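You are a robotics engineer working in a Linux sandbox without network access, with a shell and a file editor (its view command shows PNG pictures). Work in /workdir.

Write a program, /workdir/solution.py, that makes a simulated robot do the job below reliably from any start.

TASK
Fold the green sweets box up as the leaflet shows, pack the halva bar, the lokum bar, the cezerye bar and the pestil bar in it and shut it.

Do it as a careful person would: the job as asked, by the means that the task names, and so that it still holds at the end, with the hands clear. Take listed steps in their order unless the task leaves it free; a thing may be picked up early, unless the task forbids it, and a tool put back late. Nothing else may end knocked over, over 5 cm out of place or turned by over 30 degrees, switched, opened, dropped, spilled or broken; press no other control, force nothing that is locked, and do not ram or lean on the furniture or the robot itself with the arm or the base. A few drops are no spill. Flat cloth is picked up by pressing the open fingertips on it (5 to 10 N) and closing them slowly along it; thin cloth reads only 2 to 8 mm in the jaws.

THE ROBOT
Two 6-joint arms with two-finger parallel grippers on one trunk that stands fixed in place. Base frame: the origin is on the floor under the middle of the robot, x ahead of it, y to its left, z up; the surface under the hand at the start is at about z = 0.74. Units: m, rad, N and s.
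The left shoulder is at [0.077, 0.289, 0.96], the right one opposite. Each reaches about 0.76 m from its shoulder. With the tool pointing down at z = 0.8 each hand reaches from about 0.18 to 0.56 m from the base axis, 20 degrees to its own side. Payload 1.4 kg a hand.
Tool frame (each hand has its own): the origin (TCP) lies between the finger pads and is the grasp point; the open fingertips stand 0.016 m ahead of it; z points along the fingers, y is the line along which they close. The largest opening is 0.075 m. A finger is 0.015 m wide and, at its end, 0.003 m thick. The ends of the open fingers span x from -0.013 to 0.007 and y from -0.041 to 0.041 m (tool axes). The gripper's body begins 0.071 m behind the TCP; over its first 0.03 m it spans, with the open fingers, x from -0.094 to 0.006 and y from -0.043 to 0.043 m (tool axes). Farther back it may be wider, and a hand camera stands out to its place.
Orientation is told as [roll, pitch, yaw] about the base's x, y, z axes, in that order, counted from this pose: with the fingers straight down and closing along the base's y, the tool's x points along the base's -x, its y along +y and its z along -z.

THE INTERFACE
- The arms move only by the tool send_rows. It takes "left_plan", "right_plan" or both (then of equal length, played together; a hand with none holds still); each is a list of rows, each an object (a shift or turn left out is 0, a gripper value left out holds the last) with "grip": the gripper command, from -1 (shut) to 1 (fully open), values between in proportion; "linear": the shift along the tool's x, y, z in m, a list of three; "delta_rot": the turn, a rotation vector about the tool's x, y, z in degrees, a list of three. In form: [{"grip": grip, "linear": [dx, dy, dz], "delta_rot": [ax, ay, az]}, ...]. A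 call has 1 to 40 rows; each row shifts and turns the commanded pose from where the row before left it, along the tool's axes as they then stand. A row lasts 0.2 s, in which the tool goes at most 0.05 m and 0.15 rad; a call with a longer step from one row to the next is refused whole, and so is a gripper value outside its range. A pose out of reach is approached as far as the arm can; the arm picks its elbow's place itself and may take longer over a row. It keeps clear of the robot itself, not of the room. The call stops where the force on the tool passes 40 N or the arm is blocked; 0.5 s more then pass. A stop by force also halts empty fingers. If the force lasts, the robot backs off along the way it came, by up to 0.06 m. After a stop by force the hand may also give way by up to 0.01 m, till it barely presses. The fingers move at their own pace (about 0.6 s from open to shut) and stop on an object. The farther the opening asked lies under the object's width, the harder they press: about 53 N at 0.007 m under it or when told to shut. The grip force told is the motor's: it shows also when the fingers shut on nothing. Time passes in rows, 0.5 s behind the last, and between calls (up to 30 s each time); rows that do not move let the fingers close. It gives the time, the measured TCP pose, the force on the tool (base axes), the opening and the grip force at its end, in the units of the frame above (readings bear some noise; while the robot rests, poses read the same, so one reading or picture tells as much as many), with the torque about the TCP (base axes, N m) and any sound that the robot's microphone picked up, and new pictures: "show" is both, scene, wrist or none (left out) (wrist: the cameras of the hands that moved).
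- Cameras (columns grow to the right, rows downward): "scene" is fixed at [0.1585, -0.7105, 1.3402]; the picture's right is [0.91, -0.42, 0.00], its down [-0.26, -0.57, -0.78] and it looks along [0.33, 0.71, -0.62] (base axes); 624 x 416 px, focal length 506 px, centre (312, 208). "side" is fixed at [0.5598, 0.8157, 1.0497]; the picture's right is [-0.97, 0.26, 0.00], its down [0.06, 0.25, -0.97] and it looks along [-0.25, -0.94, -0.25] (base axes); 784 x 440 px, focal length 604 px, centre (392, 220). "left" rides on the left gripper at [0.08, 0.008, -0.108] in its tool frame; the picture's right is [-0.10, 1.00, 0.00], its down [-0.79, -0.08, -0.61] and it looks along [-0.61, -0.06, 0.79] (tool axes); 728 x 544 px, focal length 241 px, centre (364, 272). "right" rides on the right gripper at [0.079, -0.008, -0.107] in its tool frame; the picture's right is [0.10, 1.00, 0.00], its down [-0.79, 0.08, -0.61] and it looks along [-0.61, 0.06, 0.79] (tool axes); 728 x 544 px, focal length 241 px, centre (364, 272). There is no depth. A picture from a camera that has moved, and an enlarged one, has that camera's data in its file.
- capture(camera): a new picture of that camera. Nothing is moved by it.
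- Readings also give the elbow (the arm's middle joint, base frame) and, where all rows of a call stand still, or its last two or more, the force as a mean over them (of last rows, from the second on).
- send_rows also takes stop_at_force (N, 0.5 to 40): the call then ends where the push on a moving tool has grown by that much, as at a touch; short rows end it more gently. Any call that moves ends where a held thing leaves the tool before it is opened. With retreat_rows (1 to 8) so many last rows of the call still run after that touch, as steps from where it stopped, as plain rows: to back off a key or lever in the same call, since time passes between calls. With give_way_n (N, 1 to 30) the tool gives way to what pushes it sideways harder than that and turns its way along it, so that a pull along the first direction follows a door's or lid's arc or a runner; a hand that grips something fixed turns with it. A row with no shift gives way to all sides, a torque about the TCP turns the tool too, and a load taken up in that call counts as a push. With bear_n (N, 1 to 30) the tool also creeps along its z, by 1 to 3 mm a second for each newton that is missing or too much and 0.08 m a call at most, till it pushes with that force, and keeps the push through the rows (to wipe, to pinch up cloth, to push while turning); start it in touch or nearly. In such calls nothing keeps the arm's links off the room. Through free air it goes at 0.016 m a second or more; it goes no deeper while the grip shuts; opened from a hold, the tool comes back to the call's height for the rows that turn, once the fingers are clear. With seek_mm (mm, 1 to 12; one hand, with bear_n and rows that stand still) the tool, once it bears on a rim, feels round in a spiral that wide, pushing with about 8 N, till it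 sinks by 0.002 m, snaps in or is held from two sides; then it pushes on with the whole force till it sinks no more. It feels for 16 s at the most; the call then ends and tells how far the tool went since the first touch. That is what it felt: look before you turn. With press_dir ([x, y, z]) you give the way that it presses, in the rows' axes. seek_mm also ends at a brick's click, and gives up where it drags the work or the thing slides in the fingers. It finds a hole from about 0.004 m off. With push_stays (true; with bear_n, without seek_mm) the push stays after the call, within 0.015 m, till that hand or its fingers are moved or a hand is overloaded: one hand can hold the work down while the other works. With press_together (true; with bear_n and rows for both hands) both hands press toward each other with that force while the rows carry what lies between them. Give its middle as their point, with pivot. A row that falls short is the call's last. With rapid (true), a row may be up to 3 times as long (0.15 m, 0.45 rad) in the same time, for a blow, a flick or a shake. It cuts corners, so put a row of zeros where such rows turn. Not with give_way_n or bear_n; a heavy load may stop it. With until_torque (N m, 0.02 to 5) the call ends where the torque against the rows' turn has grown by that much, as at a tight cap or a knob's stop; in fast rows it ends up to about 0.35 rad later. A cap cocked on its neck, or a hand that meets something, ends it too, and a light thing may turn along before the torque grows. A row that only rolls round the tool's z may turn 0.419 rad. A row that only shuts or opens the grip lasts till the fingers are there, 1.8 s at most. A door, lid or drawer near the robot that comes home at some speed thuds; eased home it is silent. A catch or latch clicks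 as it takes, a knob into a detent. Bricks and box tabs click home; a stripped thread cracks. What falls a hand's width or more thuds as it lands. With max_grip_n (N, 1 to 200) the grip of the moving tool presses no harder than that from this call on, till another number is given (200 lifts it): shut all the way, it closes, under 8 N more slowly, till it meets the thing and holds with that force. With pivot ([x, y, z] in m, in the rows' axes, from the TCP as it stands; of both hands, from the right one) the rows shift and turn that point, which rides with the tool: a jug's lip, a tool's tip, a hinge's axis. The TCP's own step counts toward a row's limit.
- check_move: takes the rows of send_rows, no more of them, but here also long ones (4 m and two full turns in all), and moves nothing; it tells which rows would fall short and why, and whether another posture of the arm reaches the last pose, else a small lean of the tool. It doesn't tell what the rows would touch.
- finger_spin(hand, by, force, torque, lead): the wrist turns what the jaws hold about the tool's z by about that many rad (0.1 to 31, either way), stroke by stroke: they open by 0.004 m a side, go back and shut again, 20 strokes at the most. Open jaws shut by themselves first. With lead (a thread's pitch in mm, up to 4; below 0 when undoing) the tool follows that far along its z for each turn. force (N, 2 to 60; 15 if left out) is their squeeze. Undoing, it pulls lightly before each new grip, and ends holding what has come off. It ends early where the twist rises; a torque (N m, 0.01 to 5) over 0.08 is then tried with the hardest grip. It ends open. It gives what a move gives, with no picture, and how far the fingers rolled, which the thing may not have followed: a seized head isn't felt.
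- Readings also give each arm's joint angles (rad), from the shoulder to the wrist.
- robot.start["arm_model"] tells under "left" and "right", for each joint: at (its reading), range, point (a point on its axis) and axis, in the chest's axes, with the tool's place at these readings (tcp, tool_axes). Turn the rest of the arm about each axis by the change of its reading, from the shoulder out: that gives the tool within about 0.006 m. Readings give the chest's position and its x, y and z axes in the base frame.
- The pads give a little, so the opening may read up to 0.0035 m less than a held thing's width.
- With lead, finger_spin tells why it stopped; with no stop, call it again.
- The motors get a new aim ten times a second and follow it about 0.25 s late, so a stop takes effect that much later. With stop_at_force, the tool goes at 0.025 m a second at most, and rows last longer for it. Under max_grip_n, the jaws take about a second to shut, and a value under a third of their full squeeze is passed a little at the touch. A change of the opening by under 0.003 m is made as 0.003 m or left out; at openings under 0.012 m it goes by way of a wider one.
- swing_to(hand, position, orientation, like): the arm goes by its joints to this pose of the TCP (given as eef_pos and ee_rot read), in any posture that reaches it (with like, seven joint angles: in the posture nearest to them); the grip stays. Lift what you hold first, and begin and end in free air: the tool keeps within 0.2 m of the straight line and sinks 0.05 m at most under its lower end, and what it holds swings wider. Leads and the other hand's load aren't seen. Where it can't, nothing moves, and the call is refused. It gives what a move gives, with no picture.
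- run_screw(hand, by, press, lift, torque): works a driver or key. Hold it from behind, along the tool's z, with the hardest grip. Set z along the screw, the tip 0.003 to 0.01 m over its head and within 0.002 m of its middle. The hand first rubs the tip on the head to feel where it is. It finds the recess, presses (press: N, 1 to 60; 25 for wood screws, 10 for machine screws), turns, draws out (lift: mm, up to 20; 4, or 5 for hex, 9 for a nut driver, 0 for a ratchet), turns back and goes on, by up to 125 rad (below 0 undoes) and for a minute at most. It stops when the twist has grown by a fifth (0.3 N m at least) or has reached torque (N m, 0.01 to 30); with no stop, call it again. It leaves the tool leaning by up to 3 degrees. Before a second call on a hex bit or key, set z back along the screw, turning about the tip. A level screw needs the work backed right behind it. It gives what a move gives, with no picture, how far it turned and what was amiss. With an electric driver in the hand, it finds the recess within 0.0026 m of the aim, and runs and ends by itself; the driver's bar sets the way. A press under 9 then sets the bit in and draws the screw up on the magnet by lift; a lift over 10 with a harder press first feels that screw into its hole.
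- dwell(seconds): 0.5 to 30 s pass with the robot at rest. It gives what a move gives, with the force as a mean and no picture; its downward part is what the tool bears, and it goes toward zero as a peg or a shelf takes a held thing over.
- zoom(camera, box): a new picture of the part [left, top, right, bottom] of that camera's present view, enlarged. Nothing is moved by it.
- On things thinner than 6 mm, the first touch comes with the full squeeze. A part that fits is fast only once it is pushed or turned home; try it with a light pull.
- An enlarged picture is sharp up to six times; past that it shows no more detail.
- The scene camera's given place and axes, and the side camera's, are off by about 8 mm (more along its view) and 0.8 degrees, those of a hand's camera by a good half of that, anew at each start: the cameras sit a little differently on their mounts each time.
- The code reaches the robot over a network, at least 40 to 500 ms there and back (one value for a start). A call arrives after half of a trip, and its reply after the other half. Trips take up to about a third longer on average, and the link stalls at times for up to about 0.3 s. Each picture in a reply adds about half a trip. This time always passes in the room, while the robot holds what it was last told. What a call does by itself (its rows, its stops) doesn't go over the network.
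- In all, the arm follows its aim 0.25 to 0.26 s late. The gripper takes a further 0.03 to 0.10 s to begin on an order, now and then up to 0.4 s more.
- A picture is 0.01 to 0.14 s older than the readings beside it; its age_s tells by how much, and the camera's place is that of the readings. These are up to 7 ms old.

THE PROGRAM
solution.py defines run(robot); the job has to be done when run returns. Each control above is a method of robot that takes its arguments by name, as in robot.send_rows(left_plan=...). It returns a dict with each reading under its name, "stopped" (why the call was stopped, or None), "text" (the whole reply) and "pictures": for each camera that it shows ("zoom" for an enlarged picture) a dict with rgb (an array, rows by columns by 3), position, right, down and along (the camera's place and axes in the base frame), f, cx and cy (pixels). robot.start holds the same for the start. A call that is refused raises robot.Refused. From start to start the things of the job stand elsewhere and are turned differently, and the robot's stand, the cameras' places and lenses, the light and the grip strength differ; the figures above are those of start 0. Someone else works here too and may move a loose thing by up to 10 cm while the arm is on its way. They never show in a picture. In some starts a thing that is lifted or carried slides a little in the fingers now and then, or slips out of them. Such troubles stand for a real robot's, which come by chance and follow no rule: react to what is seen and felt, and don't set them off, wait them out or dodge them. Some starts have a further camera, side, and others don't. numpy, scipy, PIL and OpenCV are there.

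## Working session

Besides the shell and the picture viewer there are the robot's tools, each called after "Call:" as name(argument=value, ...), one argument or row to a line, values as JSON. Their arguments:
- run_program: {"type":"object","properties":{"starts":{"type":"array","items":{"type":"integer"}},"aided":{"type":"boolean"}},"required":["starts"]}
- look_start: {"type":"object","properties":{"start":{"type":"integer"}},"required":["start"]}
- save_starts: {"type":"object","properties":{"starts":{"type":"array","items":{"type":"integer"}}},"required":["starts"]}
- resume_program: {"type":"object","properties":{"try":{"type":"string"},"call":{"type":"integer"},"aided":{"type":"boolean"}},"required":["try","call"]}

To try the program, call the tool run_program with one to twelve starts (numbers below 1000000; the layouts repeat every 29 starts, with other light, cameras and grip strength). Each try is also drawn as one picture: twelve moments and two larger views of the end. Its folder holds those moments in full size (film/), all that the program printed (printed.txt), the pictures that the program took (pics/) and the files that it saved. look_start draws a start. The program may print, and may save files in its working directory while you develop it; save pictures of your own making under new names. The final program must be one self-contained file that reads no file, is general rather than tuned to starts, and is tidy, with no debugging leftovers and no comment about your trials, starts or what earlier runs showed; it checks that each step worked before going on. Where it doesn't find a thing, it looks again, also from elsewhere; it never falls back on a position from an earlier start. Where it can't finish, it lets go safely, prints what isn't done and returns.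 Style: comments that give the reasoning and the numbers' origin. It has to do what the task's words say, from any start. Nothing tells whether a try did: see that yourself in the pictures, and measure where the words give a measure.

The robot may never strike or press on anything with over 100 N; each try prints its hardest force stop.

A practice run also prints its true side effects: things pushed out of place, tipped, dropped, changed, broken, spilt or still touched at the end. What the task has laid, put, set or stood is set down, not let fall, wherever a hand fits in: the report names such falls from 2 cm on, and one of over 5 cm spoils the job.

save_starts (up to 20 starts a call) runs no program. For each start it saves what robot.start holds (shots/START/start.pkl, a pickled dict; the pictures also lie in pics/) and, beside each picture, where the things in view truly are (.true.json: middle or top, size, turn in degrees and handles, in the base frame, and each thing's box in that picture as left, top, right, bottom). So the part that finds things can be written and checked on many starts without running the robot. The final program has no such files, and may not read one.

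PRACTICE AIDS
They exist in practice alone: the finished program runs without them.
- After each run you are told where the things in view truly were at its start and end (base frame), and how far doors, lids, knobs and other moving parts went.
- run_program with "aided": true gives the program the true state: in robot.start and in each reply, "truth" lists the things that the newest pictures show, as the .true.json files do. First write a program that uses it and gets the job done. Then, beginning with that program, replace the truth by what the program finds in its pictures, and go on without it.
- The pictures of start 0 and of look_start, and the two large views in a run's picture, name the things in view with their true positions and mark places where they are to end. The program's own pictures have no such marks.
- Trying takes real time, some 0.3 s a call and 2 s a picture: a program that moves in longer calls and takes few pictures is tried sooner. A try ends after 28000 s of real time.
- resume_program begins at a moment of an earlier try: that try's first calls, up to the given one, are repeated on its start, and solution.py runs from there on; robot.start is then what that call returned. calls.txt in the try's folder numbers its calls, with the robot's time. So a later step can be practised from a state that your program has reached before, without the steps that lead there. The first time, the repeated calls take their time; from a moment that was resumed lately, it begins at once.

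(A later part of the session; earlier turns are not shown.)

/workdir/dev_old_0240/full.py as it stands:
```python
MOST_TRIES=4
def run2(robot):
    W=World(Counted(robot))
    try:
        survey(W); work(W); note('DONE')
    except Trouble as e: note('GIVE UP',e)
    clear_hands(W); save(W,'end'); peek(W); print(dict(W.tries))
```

```bash
cd /workdir && cat dev/core.py
```

```text
# ---------------------------------------------------------------- hands
HANDS = ('left', 'right')
TABLE = 0.74
TIP = np.array([0.0, 0.0, 0.016])         # the fingertips, in tool axes
PEAK = np.array([0.006, 0.0, 0.0155])     # their corner nearest to the hand's camera
OPEN = 0.075

def carried(pose, before, after):
    """Poses that have moved with the box."""
    Q = after.R @ before.R.T
    return after.pos + (pose[0] - before.pos) @ Q.T, Q @ pose[1]

class Key:
    """One step of a hand, for one variant or an array of them: the true pose, the jaws' opening, the state of the
    box then, and the force and torque that the hand exerts. `loads` lists (force, tool point at which it acts)."""
    def __init__(self, p, R, opening=0.0, box=None, loads=(), ask=None):
        self.p, self.R, self.opening, self.box = p, R, opening, box
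        self.ask = opening if ask is None else ask
        self.cost = 0.0
        self.into = None          # the way into a panel that resists with an unknown force
        self.rise = 0.0           # how steeply the finger has to rise with that panel's edge
        self.grip = None          # the force that the jaws are to be limited to from here on
        self.least = 0.0          # the opening under which the jaws have missed what they should hold
        self.push = np.zeros(p.shape[:-1] + (6,))
        for force, point in loads:
            self.push[..., :3] += force
            self.push[..., 3:] += np.cross(apply(R, point), force)
    def one(self):
        key = Key(self.p[0], self.R[0], self.opening, self.box, ask=self.ask)
        key.push, key.into, key.rise, key.least, key.grip = self.push[0], self.into, self.rise, self.least, self.grip
        return key
    def plus(self, force):
        key = Key(self.p, self.R, self.opening, self.box, [(force, TIP)], self.ask)
        key.push += self.push
        return key
    def carried(self, before, after):
        """The same step when the box is at another place."""
        key = Key(*carried((self.p, self.R), before, after), self.opening, after.with_(self.box.ang), ask=self.ask)
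        key.push = (self.push.reshape(-1, 3) @ before.R @ after.R.T).reshape(self.push.shape)
        return key
    def following(self, box):
        """The same step when the box has slid a little."""
        key = copy.copy(self)
        key.p, key.box = self.p + box.pos - self.box.pos, Box(box.pos, self.box.R, self.box.ang)
        return key
    def off(self, shift, opening=None, box=None):
        """The same pose, shifted and without load."""
        return Key(self.p + shift, self.R, self.opening if opening is None else opening, box or self.box)

class Hand:
    """One arm. Its true pose differs from the read one by `err`: six joint offsets, six gear plays, a shift and a turn
    that change with posture, the fingertips' offset and the camera's turn on its mount."""
    load = NO_LOAD                    # balls round what it carries, in tool axes
    def __init__(self, start, name):
        self.name, self.chain = name, Chain(start, name)
        self.q = self.chain.q0.copy()
        self.slack = np.zeros(6)      # side of the gear play that each joint rests on, -1 to 1
        self.read(start)
        self.cmd = self.q.copy()      # joint angles of the commanded pose
        self.sense = np.zeros(6)      # side of the friction band that the command is on
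        # How far each joint's command leads it, going down and going up (rad): friction and sag, refined by `learn`.
        self.band = np.array([[-6, -25, -26, -14, -10, -11], [6, 25, 10, 17, 10, 11]]) / 1000
        self.aim = self.q.copy()      # joint angles wanted at the end of the last move
        self.push = np.zeros(6)       # force and torque about the TCP that it is to exert
        self.extra = np.zeros(3)      # the part of that force which makes up for a panel's resistance
        self.opening = OPEN
        self.holds = None             # the panel that it presses on the table
        self.err = np.zeros(24)
    def read(self, r):
        self.stands_at(np.array(r[self.name + '_eef_pos'], float), rot_of(r[self.name + '_ee_rot']), np.array(r[self.name + '_joint angles'], float)[JOINTS])
        self.force = np.array(r[self.name + '_ft_force'], float)
        self.width = float(r[self.name + '_grip_width'])
    def stands_at(self, p_read, R_read, q):
        """The pose is told more finely than the joint angles, so these are fitted to it."""
        self.p_read, self.R_read = p_read, R_read
        p, R, J = self.chain.jac(q)
        q = q + np.linalg.solve(J.T @ J + 1e-5 * np.eye(6), J.T @ np.r_[p_read - p, lg(R_read @ R.T)])
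        self.travel = np.abs(q - self.q)
        self.slack = np.clip(self.slack + (q - self.q) / 0.012, -1, 1)
        self.q = q
    def true(self, q=None, err=None, slack=None):
        """The hand's true pose at these joint readings."""
        q = self.q if q is None else q
        e = self.err if err is None else err
        slack = self.slack if slack is None else slack
        p, R = self.chain.fk(q + e[:6] + e[6:12] * slack)
        return p + e[12:15] + R @ e[18:21], rv(e[15:18]) @ R
    def camera(self, err=None):
        e = self.err if err is None else err
        p, R = self.true(err=e)
        Q = rv(e[21:24])
        return p + R @ (PEAK + Q @ (self.eye[0] - PEAK)), R @ Q @ self.eye[1]
    def key(self, q=None):
        s = Key(*self.true(q), self.width, ask=self.opening)
        s.push = self.push
        return s
    def tip(self, point=TIP):
        p, R = self.true()
        return p + R @ point
    def solve(self, p, R, slack):
        """Joint readings at which the hand truly has this pose."""
        e = self.err
        shift = e[:6] + e[6:12] * slack
        q, room, _ = self.chain.ik(p - e[12:15] - R @ e[18:21], rv(-e[15:18]) @ R)
        return q - shift, room
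    def command(self, q, sense, push):
        lo, hi = self.band
        q = self.chain.loaded(q, push) if np.any(push) else q
        return np.clip(q + (lo + hi) / 2 + sense * (hi - lo) / 2, self.chain.lo + 0.01, self.chain.hi - 0.01)
    def told(self, p, R, push):
        """Roughly the pose that is commanded when the hand truly has this one."""
        return self.chain.fk(self.command(self.solve(p, R, 0)[0], 0, push))
    def learn(self, before):
        """A move against next to no force shows how far each joint trails its command."""
        miss = self.aim - self.q
        for j in np.flatnonzero((np.abs(self.sense) == 1) & (((self.q - before) * self.sense > 0.004) | (miss * self.sense > 0))):
            self.band[int(self.sense[j] > 0), j] += 0.5 * np.clip(miss[j], -0.012, 0.012)
        middle, half = np.clip(self.band.mean(0), -0.04, 0.04), np.clip((self.band[1] - self.band[0]) / 2, 0.002, 0.05)
        self.band = np.array([middle - half, middle + half])
    def follow(self, poses, pushes):
        """Commands that lead the hand through true poses, each a friction band ahead of the joints."""
        out, slack = [], self.slack.copy()
        if not np.any(self.push):
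            self.aim = self.q
        for i, (p, R) in enumerate(poses):
            q, room = self.solve(p, R, slack)
            if room < 0 and room < self.chain.ik(*self.chain.fk(self.aim))[1] - 0.005:
                # The arm would stray far from a pose that is out of reach, so it waits for the next.
                note('out of reach', self.name, np.round(p, 3), round(room, 3))
                q = self.aim
            slack = np.clip(slack + (q - self.aim) / 0.012, -1, 1)
            self.sense = np.clip(self.sense + (q - self.aim) / 0.002, -1, 1)
            self.aim = q
            self.push = np.array(pushes[i], float)
            out.append(self.command(q, self.sense, self.push))
        return out
    def rows(self, commands):
        """Rows for send_rows, each within its limits of 0.05 m and 0.15 rad."""
        out = []
        for q in commands:
            (p0, Ra), (p1, Rb) = self.chain.fk(self.cmd), self.chain.fk(q)
            w = lg(Ra.T @ Rb)
            n = int(max(np.linalg.norm(p1 - p0) / 0.049, np.linalg.norm(w) / 0.148)) + 1
            for i in range(n):
                out.append({'linear': ((Ra @ rv(w * i / n)).T @ (p1 - p0) / n).tolist(), 'delta_rot': np.degrees(w / n).tolist()})
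            self.cmd = q
        return out

def between(a, b, point=TIP, step=0.02, turn=6.0, least=1):
    """Poses from a (left out) to b that move the given tool point along a straight line."""
    (pa, Ra), (pb, Rb) = a, b
    ta, tb, w = pa + Ra @ point, pb + Rb @ point, lg(Rb @ Ra.T)
    n = max(least, int(max(np.linalg.norm(tb - ta) / step, np.degrees(np.linalg.norm(w)) / turn)) + 1)
    out = []
    for u in np.arange(1, n + 1) / n:
        R = rv(u * w) @ Ra
        out.append((ta + u * (tb - ta) - R @ point, R))
    return out

WOOD = np.float32([0.21, 0, -0.36])      # the table's usual red, green and blue over its green, as logarithms
def white_balance(view):
    """Gains for red, green and blue that take out a camera's colour cast. The commonest warm colour on the table is its wood."""
    uv = view.project(np.transpose(grid(np.arange(0.22, 0.65, 0.005), np.arange(-0.5, 0.5, 0.005), [TABLE])))[0]
    u, v = uv[np.all((uv > 0) & (uv < view.size - 1), 1)].astype(int).T
    hue = np.log(cv2.GaussianBlur(view.rgb.astype(np.float32), (0, 0), 1.5)[v, u] + 6)
    hue -= hue[:, 1:2].copy()
    hue = np.r_[[WOOD], hue[(hue[:, 0] > 0.02) & (hue[:, 0] - hue[:, 2] > 0.2)]]
    alike = max((np.linalg.norm(hue - colour, axis=1) < 0.07 for colour in hue[::20]), key=lambda m: m @ (hue[:, 0] - hue[:, 2] - 0.2))
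    return np.exp(WOOD - hue[alike].mean(0))

LOCAL_SD = [0.0015] * 3 + [0.006] * 3            # the part of an arm's error that changes with posture (m, rad)
FINE = (0.012, 0.006, 0.003, 0.002, 0.0015)      # how far from its expected place an edge is sought, round by round
WIDE = (0.03, 0.02) + FINE
class World:
    """The robot and one Kalman filter over the box, both arms' errors and the fixed cameras' errors."""
    NB = 4 + len(HINGES)
    def __init__(self, robot):
        self.robot, self.last = robot, robot.start
        self.hands = {h: Hand(robot.start, h) for h in HANDS}
        self.fixed = {c: View(p) for c, p in robot.start['pictures'].items() if c not in HANDS}
        self.cam_err = {c: np.zeros(6) for c in self.fixed}
        self.gains = {c: white_balance(View(p)) for c, p in robot.start['pictures'].items()}
        # The errors' spreads (m, rad) are those of the robot's description: some mm, 2 to 6 degrees for the arms, 0.8 for a camera.
        sd = [0.05, 0.05, 0.002, 0.3] + [0.002] * len(HINGES)
        self.slot = {}
        for h, hand in self.hands.items():
            v = View(robot.start['pictures'][h])
            hand.eye = hand.mount = (v.pos - hand.p_read) @ hand.R_read, hand.R_read.T @ v.R
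            self.slot[h] = slice(len(sd), len(sd) + 24)
            sd += [0.015, 0.015, 0.02, 0.035, 0.035, 0.035] + [0.004, 0.003, 0.003, 0.008, 0.008, 0.012] + LOCAL_SD + [0.004] * 3 + [0.007] * 3
        for c in self.fixed:
            self.slot[c] = slice(len(sd), len(sd) + 6)
            sd += [0.01] * 3 + [0.012] * 3
        self.P = np.diag(np.square(sd))
        self.cameras = [*HANDS, *self.fixed]
        self.box, self.table = None, None
        self.things = {}              # blocks round the leaflet and the bars that lie outside the box
        self.packed = {}              # the place in the box (mm) of each bar in it
        self.free = set()             # the creases that have been worked and aren't locked, so that they may move
        self.clicks, self.slipped = 0, False
        self.tries = Counter()        # how often each step has been tried
        self.tried = []               # the hand and its axes in each try so far at the present step
    def took(self, r):
        """Take in a reply's readings. What is known of an arm's local error fades as it moves."""
        self.last = r
        for h, hand in self.hands.items():
            before = hand.tip()
            hand.read(r)
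            if hand.holds:
                # The fingertip grips the card better than the table does, so it moves only along with the box.
                self.box = Box(self.box.pos + (hand.tip() - before) * [1, 1, 0], self.box.R, self.box.ang)
            keep = np.exp(-np.linalg.norm(hand.travel) / 0.6)
            k = np.arange(12, 18) + self.slot[h].start
            hand.err[12:18] *= keep
            self.P[k] *= keep
            self.P[:, k] *= keep
            self.P[k, k] += (1 - keep ** 2) * np.square(LOCAL_SD)
        return r
    def play(self, commands, opening=None, rest=2, **options):
        """Send joint commands and jaw openings, 40 rows a call. False if the robot stopped or fell short."""
        plans = {h: self.hands[h].rows(c) for h, c in commands.items()}
        for h, w in (opening or {}).items():
            w = np.atleast_1d(w)
            self.hands[h].opening = w[-1]
            plans[h] = plans.get(h) or [{} for _ in w]
            for i, width in enumerate(w):
                plans[h][i * len(plans[h]) // len(w)]['grip'] = float(np.clip(2 * width / OPEN - 1, -1, 1))
        n = max(map(len, plans.values())) + rest
        for i in range(0, n, 40):
            part = {h + '_plan': [dict(row) for row in (p + [{'linear': [0, 0, 0]}] * n)[i:min(n, i + 40)]] for h, p in plans.items()}
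            r = self.took(self.robot.send_rows(**part, **options))
            if any(w in r['text'] for w in ('click','thud','crack')): note('SOUND',self.robot.n,[l for l in r['text'].split('\n') if any(w in l for w in ('click','thud','crack'))])
            self.clicks += r['text'].count('click')
            self.slipped = 'left the tool' in (r['stopped'] or '')
            # A row that falls short does no harm if the arm catches up by the last one.
            short = ' '.join(re.findall(r'out of reach[^:]*: row ([\d ]+)', r['text'])).split()
            if short: note('SHORT', [l[-120:] for l in r['text'].split('\n') if 'reach' in l])
            if r['stopped'] or str(min(n - i, 40)) in short:
                note('STOP', r['stopped'] and r['stopped'][:70], [r[h + '_ft_force'] for h in HANDS])
                # A stop makes the measured poses the commanded ones, so a hand that holds the box down has to press anew.
                for h, hand in self.hands.items():
                    if r['stopped'] or h in plans:
                        push, hand.cmd, hand.aim, hand.push = hand.push, hand.q.copy(), hand.q.copy(), np.zeros(6)
                        if hand.holds and h not in plans and self.slipped:
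                            self.took(self.robot.send_rows(**{h + '_plan': hand.rows(hand.follow([hand.true()] * 2, [push / 2, push]))}))
                return False
        return True
    def shift_state(self, dx):
        b = self.box
        self.box = Box(b.pos + dx[:3], axis_turn((0, 0, 1), dx[3]) @ b.R, {n: b.ang[n] + np.degrees(d) for n, d in zip(HINGES, dx[4:])})
        for h, hand in self.hands.items():
            hand.err += dx[self.slot[h]]
        for c in self.fixed:
            self.cam_err[c] += dx[self.slot[c]]
    def loosen(self, shift, turn, creases=0.0):
        """The box may have shifted (m) and turned, and its free creases may have moved (degrees), by about this much."""
        creases = np.radians(creases) * np.array([n in self.free for n in HINGES])
        self.P[:self.NB, :self.NB] += np.diag(np.square(np.r_[shift, shift, 0, np.radians(turn), creases]))
    def pin(self, angles):
        """Creases that are locked at known angles."""
        k = [4 + HINGES.index(n) for n in angles]
        self.box, self.free = self.box.with_(angles), self.free - set(angles)
        self.P[k], self.P[:, k], self.P[k, k] = 0, 0, 0.01 ** 2
    def place_view(self, camera, pic):
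        """The view at its corrected place, and how that place depends on the filter's state."""
        v = View({**pic, 'rgb': pic['rgb'] * self.gains[camera]})
        H = np.zeros((6, len(self.P)))
        if camera in self.hands:
            hand = self.hands[camera]
            R = v.R @ hand.mount[1].T
            hand.stands_at(v.pos - R @ hand.mount[0], R, hand.q)
            v.pos, v.R = hand.camera()
            for j in range(24):
                p, R = hand.camera(hand.err + 1e-5 * np.eye(24)[j])
                H[:, self.slot[camera].start + j] = np.r_[p - v.pos, lg(R @ v.R.T)] / 1e-5
            v.noise = [0.0003] * 3 + [0.002] * 3
        else:
            e = self.cam_err[camera]
            v.pos, v.R = self.fixed[camera].pos + e[:3], rv(e[3:]) @ self.fixed[camera].R
            H[:, self.slot[camera]] = np.eye(6)
            v.noise = [0.0003] * 3 + [0.0002] * 3
        v.H, v.camera = H, camera
        balls = [shape_of(self, h) for h in HANDS]
        v.balls = np.concatenate([b[0][0] for b in balls]), np.concatenate([b[2] for b in balls])
        v.range, v.green = np.linalg.norm(v.pos - self.box.pos), np.clip(v.feat[..., 0] / 0.1, -1, 1) * unhidden(v)
        return v
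    def trial(self, views, guesses, reaches=FINE, moved=0.0):
        """The state fitted to pictures from the best of some guesses at the box, which may have `moved` that far unseen."""
        P = self.P + np.diag(np.square(np.r_[moved, moved, 0, 5 * moved, np.zeros(len(self.P) - 4)]))
        H = np.vstack([np.eye(self.NB, len(P))] + [v.H for v in views])
        S = H @ P @ H.T + np.diag(np.square([1e-5] * self.NB + sum((v.noise for v in views), [])))
        K, trials = P @ H.T @ np.linalg.inv(S), []
        for box in guesses:
            placed_views = [copy.copy(v) for v in views]
            z, S_after, good, seen, fitted = fit(box, placed_views, S, reaches)
            trials.append(SimpleNamespace(box=box, z=z, step=K @ z, P=P - K @ (S - S_after) @ K.T, good=good, seen=seen, fitted=fitted, views=placed_views, moved=moved,
                                          score=good.sum() - 0.3 * seen.sum() + 0.15 * green_covered(fitted, placed_views), share=good.sum() / max(seen.sum(), 60)))
        return max(trials, key=lambda t: t.score + 4 * (t is trials[0]))
    def accept(self, trial, views):
        self.box, self.P = trial.box, (trial.P + trial.P.T) / 2
        self.shift_state(trial.step)
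        for v, d in zip(views, trial.z[self.NB:].reshape(-1, 6)):
            v.pos, v.R = v.pos + d[:3], rv(d[3:]) @ v.R

def fit(box, views, prior, reaches):
    """The step of the box's pose, its creases and each camera's pose that makes the outlines match."""
    nb = World.NB
    x = np.zeros(len(prior))
    stiffness = np.linalg.inv(prior)
    first = [(v.pos.copy(), v.R.copy()) for v in views]
    def place(x):
        for i, (v, (p, R)) in enumerate(zip(views, first)):
            d = x[nb + 6 * i:nb + 6 * i + 6]
            v.pos, v.R = p + d[:3], rv(d[3:]) @ R
        return Box(box.pos + x[:3], axis_turn((0, 0, 1), x[3]) @ box.R, {n: box.ang[n] + np.degrees(d) for n, d in zip(HINGES, x[4:])})
    for reach in reaches:
        b = place(x)
        Rs, ts = b.frames()
        rs, Js, ws, noises, panels, seen = [], [], [], [], [], []
        for i, v in enumerate(views):
            e = visible_edges(v, (Rs, ts))
            off, w = find_edges(v, e, reach)
            m = w > 0
            k, scale = E_PANEL[e['k'][m]], e['scale'][m]
            P = ts[k] + np.einsum('nij,nj->ni', Rs[k], e['flat'][m])
            q, n = (P - v.pos) @ v.R, e['normal'][m]
            g = np.c_[n, -np.sum(n * q[:, :2], 1) / q[:, 2]] @ v.R.T    # metres across the edge per metre of the point
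            J = np.zeros((len(P), len(x)))
            J[:, :3], J[:, 3] = g, np.cross(P - b.pos, g)[:, 2]
            for j, name in enumerate(HINGES):
                R, t = Rs[j + 1], ts[j + 1]
                J[:, 4 + j] = RIDES[j + 1, k] * (np.cross(P - t - R @ PANELS[name]['pivot'], g) @ (R @ PANELS[name]['axis']))
            J[:, nb + 6 * i:nb + 6 * i + 6] = -np.c_[g, np.cross(P - v.pos, g)]
            rs.append(-off[m] / scale), Js.append(J), ws.append(w[m]), noises.append(np.hypot(0.0005, 0.7 / scale))
            panels.append(k), seen.append(E_PANEL[e['k']])
        r, J, weight, noise, panel, seen = map(np.concatenate, (rs, Js, ws, noises, panels, seen))
        dx = np.zeros(len(x))
        for width in (reach, reach / 2, reach / 4, reach / 4):
            c = np.maximum(width, noise)
            w = 0.5 * weight / (1 + ((r + J @ dx) / c) ** 2) ** 2 / c ** 2
            A = J.T @ (J * w[:, None]) + stiffness
            dx = -np.linalg.solve(A, J.T @ (w * r) + stiffness @ x)
        x += dx
    good = np.abs(r + J @ dx) < 1.5 * noise
    return x, np.linalg.inv(A), np.bincount(panel[good], minlength=len(NAMES)), np.bincount(seen, minlength=len(NAMES)), place(x)

def green_covered(box, views):
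    """The area of green that the box covers in the pictures, less that of other colours, in squares of 4 mm."""
    total = 0
    for v in views:
        step = max(0.004 * v.f / v.range, 3)
        uv = np.stack(np.meshgrid(*[np.arange(0, n, step) for n in v.size]), -1).reshape(-1, 2).astype(int)
        uv = uv[first_hit(box.frames(), v.pos, v.rays(uv))[1] >= 0]
        total += v.green[uv[:, 1], uv[:, 0]].sum() * (step * v.range / v.f / 0.004) ** 2
    return total

def _rides():
    M = np.eye(len(NAMES))
    for i, n in enumerate(NAMES[1:], 1):
        M[:, i] += M[:, NAMES.index(PANELS[n]['parent'])]
    return M
RIDES = _rides()   # RIDES[a, b] is 1 where panel b moves with crease a
```

```bash
cd /workdir && grep -n "def nudge_stroke" -A 40 dev/fold.py && grep -n "def hold_force" -B3 -A 45 dev/fold.py && grep -n "def seen_packed" -B2 -A 50 dev/see.py && grep -n "def put_stroke" -A 30 dev/fold.py
```

```text
567:def nudge_stroke(box, x, start, end):
568-    """The shut fingertips press on a packed bar with 4 N and drag it along the box's y, which takes half of that."""
569-    lean, toward, spin = grid((5, 20, 35), np.arange(0, 360, 30), np.arange(0, 360, 24))
570-    def keys(box, k):
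571-        R = box.R @ leaning(lean[k], toward[k], spin[k])
572-        def key(y, press, pull=0):
573-            return Key(box.at(x, y, 20.5) - apply(R, lowest_corner(R)), R, 0.0, box, [(pull * box.R[:, 1] - press * UP, TIP)])
574-        on = [key(start, f) for f in (0.5, 1.5, 3, 4)] + [key(y, 4, 2) for y in (*np.linspace(start, end, 5), end)] + [key(end, 1)]
575-        return [on[0].off(z * UP) for z in (0.045, 0.005)] + on + [on[-1].off(z * UP) for z in (0.006, 0.06)]
576-    return Stroke(box, keys, 0.003 * lean, ())
577-
578-def put_stroke(box, spot, turn=0.0):
579-    """Set a bar down with its middle at `spot` (mm, the box's axes), along the box's y or turned from that."""
580-    def keys(box, k):
581-        def key(lift, opening, ask=None):
582-            return bar_key(box.at(*spot), box.R @ turns(BAR_END[k] + turn, 2), k, lift, opening, box, ask)
583-        return [key(z, 2 * BAR[1], 0.0) for z in (0.07, 0.05, 0.024, 0.004, 0)] + [key(z, 0.039) for z in (0, 0.022, 0.07)]
584-    return Stroke(box, keys, BAR_COST, ('side+', 'side-'))
161-    move(W, h, [Key(p + 0.004 * UP, R)] + [Key(p, R, loads=[(-u * hold_force(W) * UP, TIP)]) for u in (*LANDING, 0.7, 1)])
162-    W.hands[h].holds = True
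163-
164:def hold_force(W):
165-    """Enough for the table's friction to take the few newtons with which the other hand pushes. The full box is
166-    heavier, and is held by its rim, where more force would only help it to tip."""
167-    return 9.0 if len(W.packed) == len(BARS) else 14.0
168-
169-def pair(W, stroke, box, spots):
170-    """The best hand and variant for a stroke with the box at this place, and poses for the other hand on the spots."""
171-    options = sorted(sum((stroke.rate(W, h, box) for h in HANDS), []), reverse=True)
172-    best = -9, None, None, None
173-    for worth, h, i in options[:1] + options[2:40:7]:
174-        if worth < best[0] + 0.15:
175-            break
176-        if not spots:
177-            return worth, h, i, None
178-        steps = stroke.steps(box, i)
179-        if stroke.helper:
180-            worth = min(worth, max(stroke.helper.rate(W, other(h), box, mate=sweep(W, h, steps[stroke.held - 2:-5])), default=(-9,))[0])
181-        steps = steps[:stroke.held]
182-        states = [steps[j].box for j in np.linspace(0, len(steps) - 4, 6).astype(int)]
183-        poses = press_poses(W, other(h), [box.at(*s) for s in spots], states, sweep(W, h, steps), hold_force(W))
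184-        if poses and min(worth, poses[0][0]) > best[0]:
185-            best = min(worth, poses[0][0]), h, i, poses
186-    return best
187-
188-# ---------------------------------------------------------------- sliding the box to where a stroke is easy
189-def shifted(box, d):
190-    """The box moved by x, y (m) and turned (degrees)."""
191-    return Box(box.pos + [d[0], d[1], 0], Rz(d[2]) @ box.R, box.ang)
192-
193-def tall(bar):
194-    """A bar's block drawn out upward and downward, so that a gap to it is the one seen from above."""
195-    return bar[0], bar[1], bar[2] + UP
196-
197-def slide_path(W, d):
198-    """The steps of a slide, which turns the box before, while or after shifting it, or None. The box must
199-    meet nothing on the way, and its floor must stay where the table is known to be."""
200-    Rs, ts = W.box.frames()
201-    rim = (ts[E_PANEL] + apply(Rs[E_PANEL], E_POINT))[::3] - W.box.pos
202-    end = shifted(W.box, d)
203-    if any(cv2.pointPolygonTest(W.table, end.at(x, y)[:2].tolist(), False) < 0 for x in (-90, 90) for y in (-60, 60)):
204-        return None
205-    blocks = [TRUNK['plate'], TRUNK['column']] + [tall(b) if name in BARS else b for name, b in W.things.items()]
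206-    for corner in np.array([np.array(d) / 2, (d[0], d[1], 0), (0, 0, d[2])]):
207-        path = np.concatenate([np.linspace(a, b, int(np.abs((b - a) / [0.02, 0.02, 7]).max()) + 2) for a, b in ((0 * corner, corner), (corner, d))])
208-        points = np.array([W.box.pos + [x, y, 0] + rim @ Rz(turn).T for x, y, turn in path])
209-        gaps = np.array([block_gap(points, 0, b).min(1) for b in blocks])
103-    return block((x, y, TABLE + BAR[2]), BAR, Rz(yaw)), match
104-
105:def seen_packed(W, views, name, x):
106-    """Whether a bar is seen lying along the box near `x` (mm); if so, its place is kept.
107-    A line of sight that meets the bar before it meets a wall has to show the bar's colour, and not green."""
108-    box, (across, along) = W.box, grid(x + np.arange(-54, 55, 3), range(-90, 100, 3))
109-    cells = box.pos + level(np.c_[across, along], 20.5) @ box.R.T / 1000
110-    places, score, most = np.transpose(grid(x + np.arange(-15, 16, 3), range(-20, 33, 2))), 0, 0
111-    for v in views:
112-        c = v.colours = v.colours or colours(v)
113-        rays = cells - v.pos
114-        end = np.minimum(first_hit(box.frames(), v.pos, rays)[0], 1 - 2 * BAR[2] / rays[:, 2])
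115-        # A cell counts for as much as it has pixels, up to four.
116-        weight = (end > 1) * np.clip(-rays[:, 2] * (0.003 * v.f) ** 2 / np.linalg.norm(rays, axis=1) ** 3, 0, 4)
117-        own, green = (weight * sampled(v, c[n], cells[None])[0] for n in (name, 'green'))
118-        k = own + green > 0.05
119-        a, b = box.local(cells[k])[:, :2], box.local(v.pos + end[k, None] * rays[k])[:, :2]
120-        faces = [(places[:, None] + s * 1000 * BAR[1::-1] - a) / (b - a + 1e-6) for s in (-1, 1)]
121-        score = score + (np.minimum(*faces).max(2).clip(0) < np.maximum(*faces).min(2).clip(None, 1)) @ (own - green)[k]
122-        most += own.sum()
123-    # The place has to account for most of that colour in the box.
124-    found = score.max() > 0.65 * most + 50
125-    if found:
126-        W.packed[name] = places[score.argmax()]
127-    return found
128-
129-SHEET = np.array([0.21, 0.149, 0.004])      # the leaflet is an A3 sheet that leans back on its stand at 60 degrees
130-def find_leaflet(views):
131-    """The leaflet's block and how well it matches: white along its margin, and wood before its foot and beside its lower corners."""
132-    def on_sheet(points):
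133-        return level(np.array(points), 0) @ Rx(60).T + [0, 0, 0.003]
134-    margin = on_sheet([(x, 0.005) for x in np.linspace(-0.2, 0.2, 11)] + [(s * 0.205, y) for s in (-1, 1) for y in np.linspace(0.01, 0.29, 12)])
135-    beside = np.r_[[(x, -0.008, 0) for x in np.linspace(-0.2, 0.2, 11)], on_sheet([(s * 0.218, y) for s in (-1, 1) for y in np.linspace(0.01, 0.15, 8)])]
136-    images = []
137-    for v in views:
138-        c = v.colours = v.colours or colours(v)
139-        white = cv2.GaussianBlur(c['halva'] + 0.7 * c['grey'] - c['wood'], (0, 0), 2)
140-        images.append((white, cv2.GaussianBlur(c['wood'] - 0.5 * c['halva'], (0, 0), 2)))
141-    def score(poses):
142-        return np.mean([sampled(v, white, placed(margin, poses)).mean(1) + sampled(v, wood, placed(beside, poses)).mean(1) for v, (white, wood) in zip(views, images)], 0) / 2
143-    (x, y, yaw), match = search(score, (0.62, 0, -90), (0.25, 0.4, 40), 20000)
144-    R = Rz(yaw) @ Rx(60)
145-    return block([x, y, TABLE + 0.003] + SHEET[1] * R[:, 1], SHEET, R), match
146-
147-def snap(W, cameras):
148-    return [W.place_view(c, W.robot.capture(camera=c)['pictures'][c]) for c in cameras]
149-
150-def crease_match(box, views, names, values):
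151-    """How well the panels that ride on a crease match the pictures, for each of the `values` of the named creases."""
152-    moving, every = RIDES[NAMES.index(names[0])] > 0, 3 if len(names) > 1 else 1
153-    Rs, ts = box.frames()
154-    others, variants = (Rs, ts - 9 * moving[:, None] * UP), [box.with_(dict(zip(names, v))).frames() for v in values]
155-    k = np.flatnonzero(np.isin(E_PANEL, [NAMES.index(n) for n in names]))[::every]
578:def put_stroke(box, spot, turn=0.0):
579-    """Set a bar down with its middle at `spot` (mm, the box's axes), along the box's y or turned from that."""
580-    def keys(box, k):
581-        def key(lift, opening, ask=None):
582-            return bar_key(box.at(*spot), box.R @ turns(BAR_END[k] + turn, 2), k, lift, opening, box, ask)
583-        return [key(z, 2 * BAR[1], 0.0) for z in (0.07, 0.05, 0.024, 0.004, 0)] + [key(z, 0.039) for z in (0, 0.022, 0.07)]
584-    return Stroke(box, keys, BAR_COST, ('side+', 'side-'))
```

```bash
cd /workdir && ls -d runs/*109* 2>/dev/null | head; ls | head -50; cat /tmp/tl4.py; cat dev/full.py
```

```text
runs/101_start109
runs/109_start1031
runs/109_start1032
runs/109_start1033
runs/109_start1034
runs/109_start1035
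runs/109_start1036
runs/109_start1037
runs/109_start1038
runs/109_start1039
__pycache__
dev
dev_old1
dev_old_0100
dev_old_0101
dev_old_0103
dev_old_0104
dev_old_0130
dev_old_0240
dev_old_0410
dev_old_0525
dev_old_0800
dev_old_2235
dev_old_2237
final_a.py
final_b.py
geo.py
pics
runs
shots
solution.py
start0
tmp_v1.png
tmp_v2.png
tmp_v3.png
import sys,pickle,numpy as np
from scipy.spatial.transform import Rotation as Ro
d,a,b,h=sys.argv[1:5]; f=open(f'/workdir/runs/{d}/trace.pkl','rb'); R=[]
while True:
    try: R.append(pickle.load(f))
    except EOFError: break
C={int(l.split()[0]):l for l in open(f'/workdir/runs/{d}/calls.txt') if l[0].isdigit()}
R=[r for r in R if int(a)<=r['n']<=int(b)]; TIP=np.array([0,0,0.016])
def s(v): return ','.join(str(int(round(x))) for x in v)
for r in R:
    H=r['hands'][h]; p,Q=H['pose']; pa,Qa=H['aim']; T=r['true']; c=C.get(r['n'],'')
    print(r['n'],f"{r['t']:.1f}",'cap' if 'capture' in c else 'L' if 'left_plan' in c else 'R',s((p+Q@TIP)*1000),'lag',s((pa+Qa@TIP-p-Q@TIP)*1000),f"{np.degrees(Ro.from_matrix(Qa@Q.T).magnitude()):.0f}d",f"w{H['width']*1000:.0f}",'| box '+s(T[0][:2]*1000) if T else '')
MOST_TRIES=7
def run2(robot):
    W=World(Counted(robot))
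    try:
        survey(W); work(W); note('DONE')
    except Trouble as e: note('GIVE UP',e)
    clear_hands(W); save(W,'end'); peek(W); print(dict(W.tries))
```

```bash
cd /workdir && for s in 1031 1032 1033 1037; do echo == $s; grep -n -B4 -A2 RESYNC runs/109_start$s/printed.txt | cut -c1-170 | head -60; done
```

```text
== 1031
== 1032
== 1033
== 1037
```

```bash
cd /workdir && grep -c RESYNC runs/10[0-9]_start*/printed.txt | grep -v ':0' ; grep -l "BEGIN\|PACK" runs/10[0-9]_start*/printed.txt | wc -l; sed -n 1,80p dev/dbg.py
```

```text
0
import time, pickle
Rot=Rotation
TRUE={'front wall':'front','wall top':'top','inner wall':'inner','back wall':'back','lid':'lid','lid flap':'flap','left side':'side-','right side':'side+','left front ear':'fear-','right front ear':'fear+','left back ear':'bear-','right back ear':'bear+','left lid wing':'wing-','right lid wing':'wing+'}
def true_box(truth,prev=None):
    T={t['name']:t for t in truth}
    b=T['green sweets box']; ang=dict(prev.ang) if prev else {}
    for n,t in T.items():
        if n[17:] in TRUE: ang[TRUE[n[17:]]]=t['now']
    B=Box([*b['centre'][:2],0.7415],Rz(b['yaw']),ang); B.tilt=b.get('tilt'); B.z=b['centre'][2]
    B.known=[TRUE[n[17:]] for n in T if n[17:] in TRUE]
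    return B
def draw(box,view,name=None,extra=None,up=1):
    im=cv2.resize(view.rgb[:,:,::-1].copy(),None,fx=up,fy=up,interpolation=cv2.INTER_CUBIC)
    e=visible_edges(view,box.frames())
    off,w=find_edges(view,e,0.002)
    for uv,ww,o,sc in zip(e['uv'],w,off,e['scale']):
        cv2.circle(im,tuple(np.round(((uv+0.5)*up-0.5)*16).astype(int).tolist()),16,(0,255,255) if ww>0 and abs(o)<max(1,0.001*sc) else (0,0,255),-1,cv2.LINE_AA,4)
    for P in (extra if extra is not None else []):
        uv=view.project(P)[0]; cv2.circle(im,tuple(np.round(((uv+0.5)*up-0.5)*16).astype(int).tolist()),32,(255,0,255),-1,cv2.LINE_AA,4)
    if name: cv2.imwrite(name,im)
    return im
def loadpic(f):
    import json
    p=json.load(open(f[:-4]+'.json')); p['rgb']=cv2.imread(f)[:,:,::-1].copy(); return p
LOG=open('log.txt','w')
def note(*a):
    print(*a,file=LOG,flush=True)
def mm(v,k=1): return np.round(np.asarray(v)*1000,k).tolist()
np.set_printoptions(suppress=True,linewidth=200)
```

```bash
cd /workdir && for s in 1031 1032 1037; do echo == $s; grep -n -B3 -A1 RESYNC runs/109_start$s/log.txt | cut -c1-150 | head -36; done; echo; grep -n RESYNC runs/109_start1033/log.txt; grep -c RESYNC runs/10[0-9]_start*/log.txt | grep -v ':0' | tr '\n' ' '; ls runs/10[0-9]_start*/log.txt | wc -l
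```

```text
== 1031
200-  now [456.0, 25.0] -30 front 91 top 91 inner 87 side+ 91 fear+ 83 bear+ 87 side- 87 fear- 83 bear- 90
201-STEP flap edge #1 call 786 t 1111 real 1870 cpu 121
202-READY left 5 1.09
203:RESYNC left [29.5, -5.2, 48.2]
204-look 791 l 137/172 off [-3.0, 15.0, 1.0] 2 
--
240-  now [460.0, 15.0] 10 front 90 top 90 inner 89 flap 71 side+ 90 fear+ 90 bear+ 71 wing+ 72 side- 89 fear- 90 bear- 90
241-STEP bear+ #2 call 945 t 1352 real 2231 cpu 143
242-READY left 582 0.94
243:RESYNC right [19.2, 9.2, 22.3]
244-  SEARCH moved 0.9 0.9
--
249-  now [472.0, 96.0] 21 front 90 top 91 inner 89 flap 74 side+ 91 fear+ 90 bear+ 71 wing+ 73 side- 89 fear- 90 bear- 91
250-STEP bear+ #3 call 960 t 1386 real 2291 cpu 150
251-READY left 773 0.78
252:RESYNC right [-16.6, -7.3, -18.5]
253-look 963 r 143/164 off [-8.0, 12.0, 1.0] 1 
--
288-  grip 31.9 5.9
289-STOP stopped in row 11 (left hand): the held thing left the tool; the comma [[-3.3, 1.4, -1.5], [0.3, 0.1, 0.4]]
290-TROUBLE the halva bar is not in the jaws
291:RESYNC left [13.8, 0.4, 13.6]
292-look 1154 lrss 1105/1531 off [-6.0, 14.0, 1.0] 1 wing- 87/92
--
295-look 1158 lrss 1110/1538 off [-6.0, 14.0, 1.0] 1 wing+ 94/91 wing- 86/92
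296-  now [470.0, 78.0] 86 front 89 top 91 inner 89 flap 68 side+ 90 fear+ 90 bear+ 96 wing+ 94 side- 89 fear- 90 bear- 92 wing- 86
297-  bar halva [513.0, 219.0] 0.37
298:RESYNC left [-7.2, 3.6, -21.0]
299-look 1166 lrss 1028/1424 off [-6.0, 13.0, 1.0] 1 wing+ 95/91
== 1032
178-  now [329.0, -52.0] 13 front 89 top 90 inner 89 flap 74 side+ 89 fear+ 90 bear+ 91 wing+ 77 side- 90 fear- 90 bear- 89
179-STEP wing+ #2 call 823 t 1293 real 2090 cpu 158
180-READY left 583 0.94
181:RESYNC left [6.5, -27.5, 10.7]
182-look 828 r 67/78 off [8.0, 10.0, 0.0] 2 
--
226-STEP halva #1 call 1034 t 1611 real 2573 cpu 206
227-READY left 495 0.99
228-PACK halva 20 left -32 0 0 0.068
229:RESYNC left [-19.4, 3.1, -1.2]
230-  near [-18.0, 6.0, 0.0] 0 0.82
--
248-STEP cezerye #1 call 1114 t 1749 real 2738 cpu 220
249-READY right 1170 1.04
250-PACK cezerye 60 right 0 0 0 0.068
251:RESYNC left [6.2, 8.6, -21.5]
252-  near [5.0, -4.0, 0.0] 0 0.73
== 1037
259-SHORT ["ch, approached as far as the arm can: row 2 (row 2: the arm would meet the robot's body; short by 0.006 m and 0.017 rad)"]
260-  grip 0.0 0.1
261-TROUBLE the cezerye bar is not in the jaws
262:RESYNC right [-1.4, -3.9, 28.5]
263-  SEARCH same 0.61 0.61
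--
295-PACK pestil 60 right -8 0 0 0.068
296-  near [-1.0, -2.0, 0.0] 0 0.77
297-  grip 32.0 4.3
298:RESYNC right [-10.2, -3.6, -15.7]
299-  SEARCH same 0.69 0.68
--
305-STEP lift #1 call 1191 t 1965 real 3072 cpu 304
306-READY left 150 0.89
307-SHORT ['ach, approached as far as the arm can: row 13 (row 13: the arm would meet the other arm; short by 0.023 m and 0.035 rad)']
308:RESYNC left [-3.6, 18.6, 15.2]
309-  SEARCH same 0.61 0.61

228:RESYNC left [5.7, -15.4, 10.6]
239:RESYNC left [-20.2, -1.2, -2.7]
247:RESYNC left [26.6, 2.7, -1.0]
261:RESYNC left [10.6, -7.7, -14.7]
264:RESYNC left [-5.2, -7.5, -24.8]
268:RESYNC left [9.2, 10.3, 27.8]
270:RESYNC left [9.5, -9.8, 12.7]
280:RESYNC left [-15.4, 7.7, -23.3]
284:RESYNC left [12.6, -9.3, 15.9]
290:RESYNC left [-9.1, 5.2, -21.8]
293:RESYNC left [-0.9, -14.3, -15.5]
301:RESYNC left [2.6, -1.2, 29.5]
311:RESYNC left [-9.3, 2.0, -17.2]
326:RESYNC left [11.0, -1.8, 19.1]
342:RESYNC left [-19.1, 8.9, -44.5]
359:RESYNC left [3.4, 0.3, 20.8]
runs/100_start106/log.txt:1 runs/100_start62/log.txt:1 runs/100_start66/log.txt:2 runs/100_start89/log.txt:8 runs/100_start94/log.txt:5 runs/100_start96/log.txt:3 runs/101_start108/log.txt:2 runs/101_start109/log.txt:1 runs/101_start115/log.txt:10 runs/101_start117/log.txt:5 runs/101_start118/log.txt:1 runs/108_start1002/log.txt:3 runs/108_start1008/log.txt:2 runs/108_start1014/log.txt:1 runs/108_start1017/log.txt:1 runs/109_start1031/log.txt:5 runs/109_start1032/log.txt:3 runs/109_start1033/log.txt:16 runs/109_start1037/log.txt:3 runs/109_start1039/log.txt:1 runs/109_start1040/log.txt:1 51
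```

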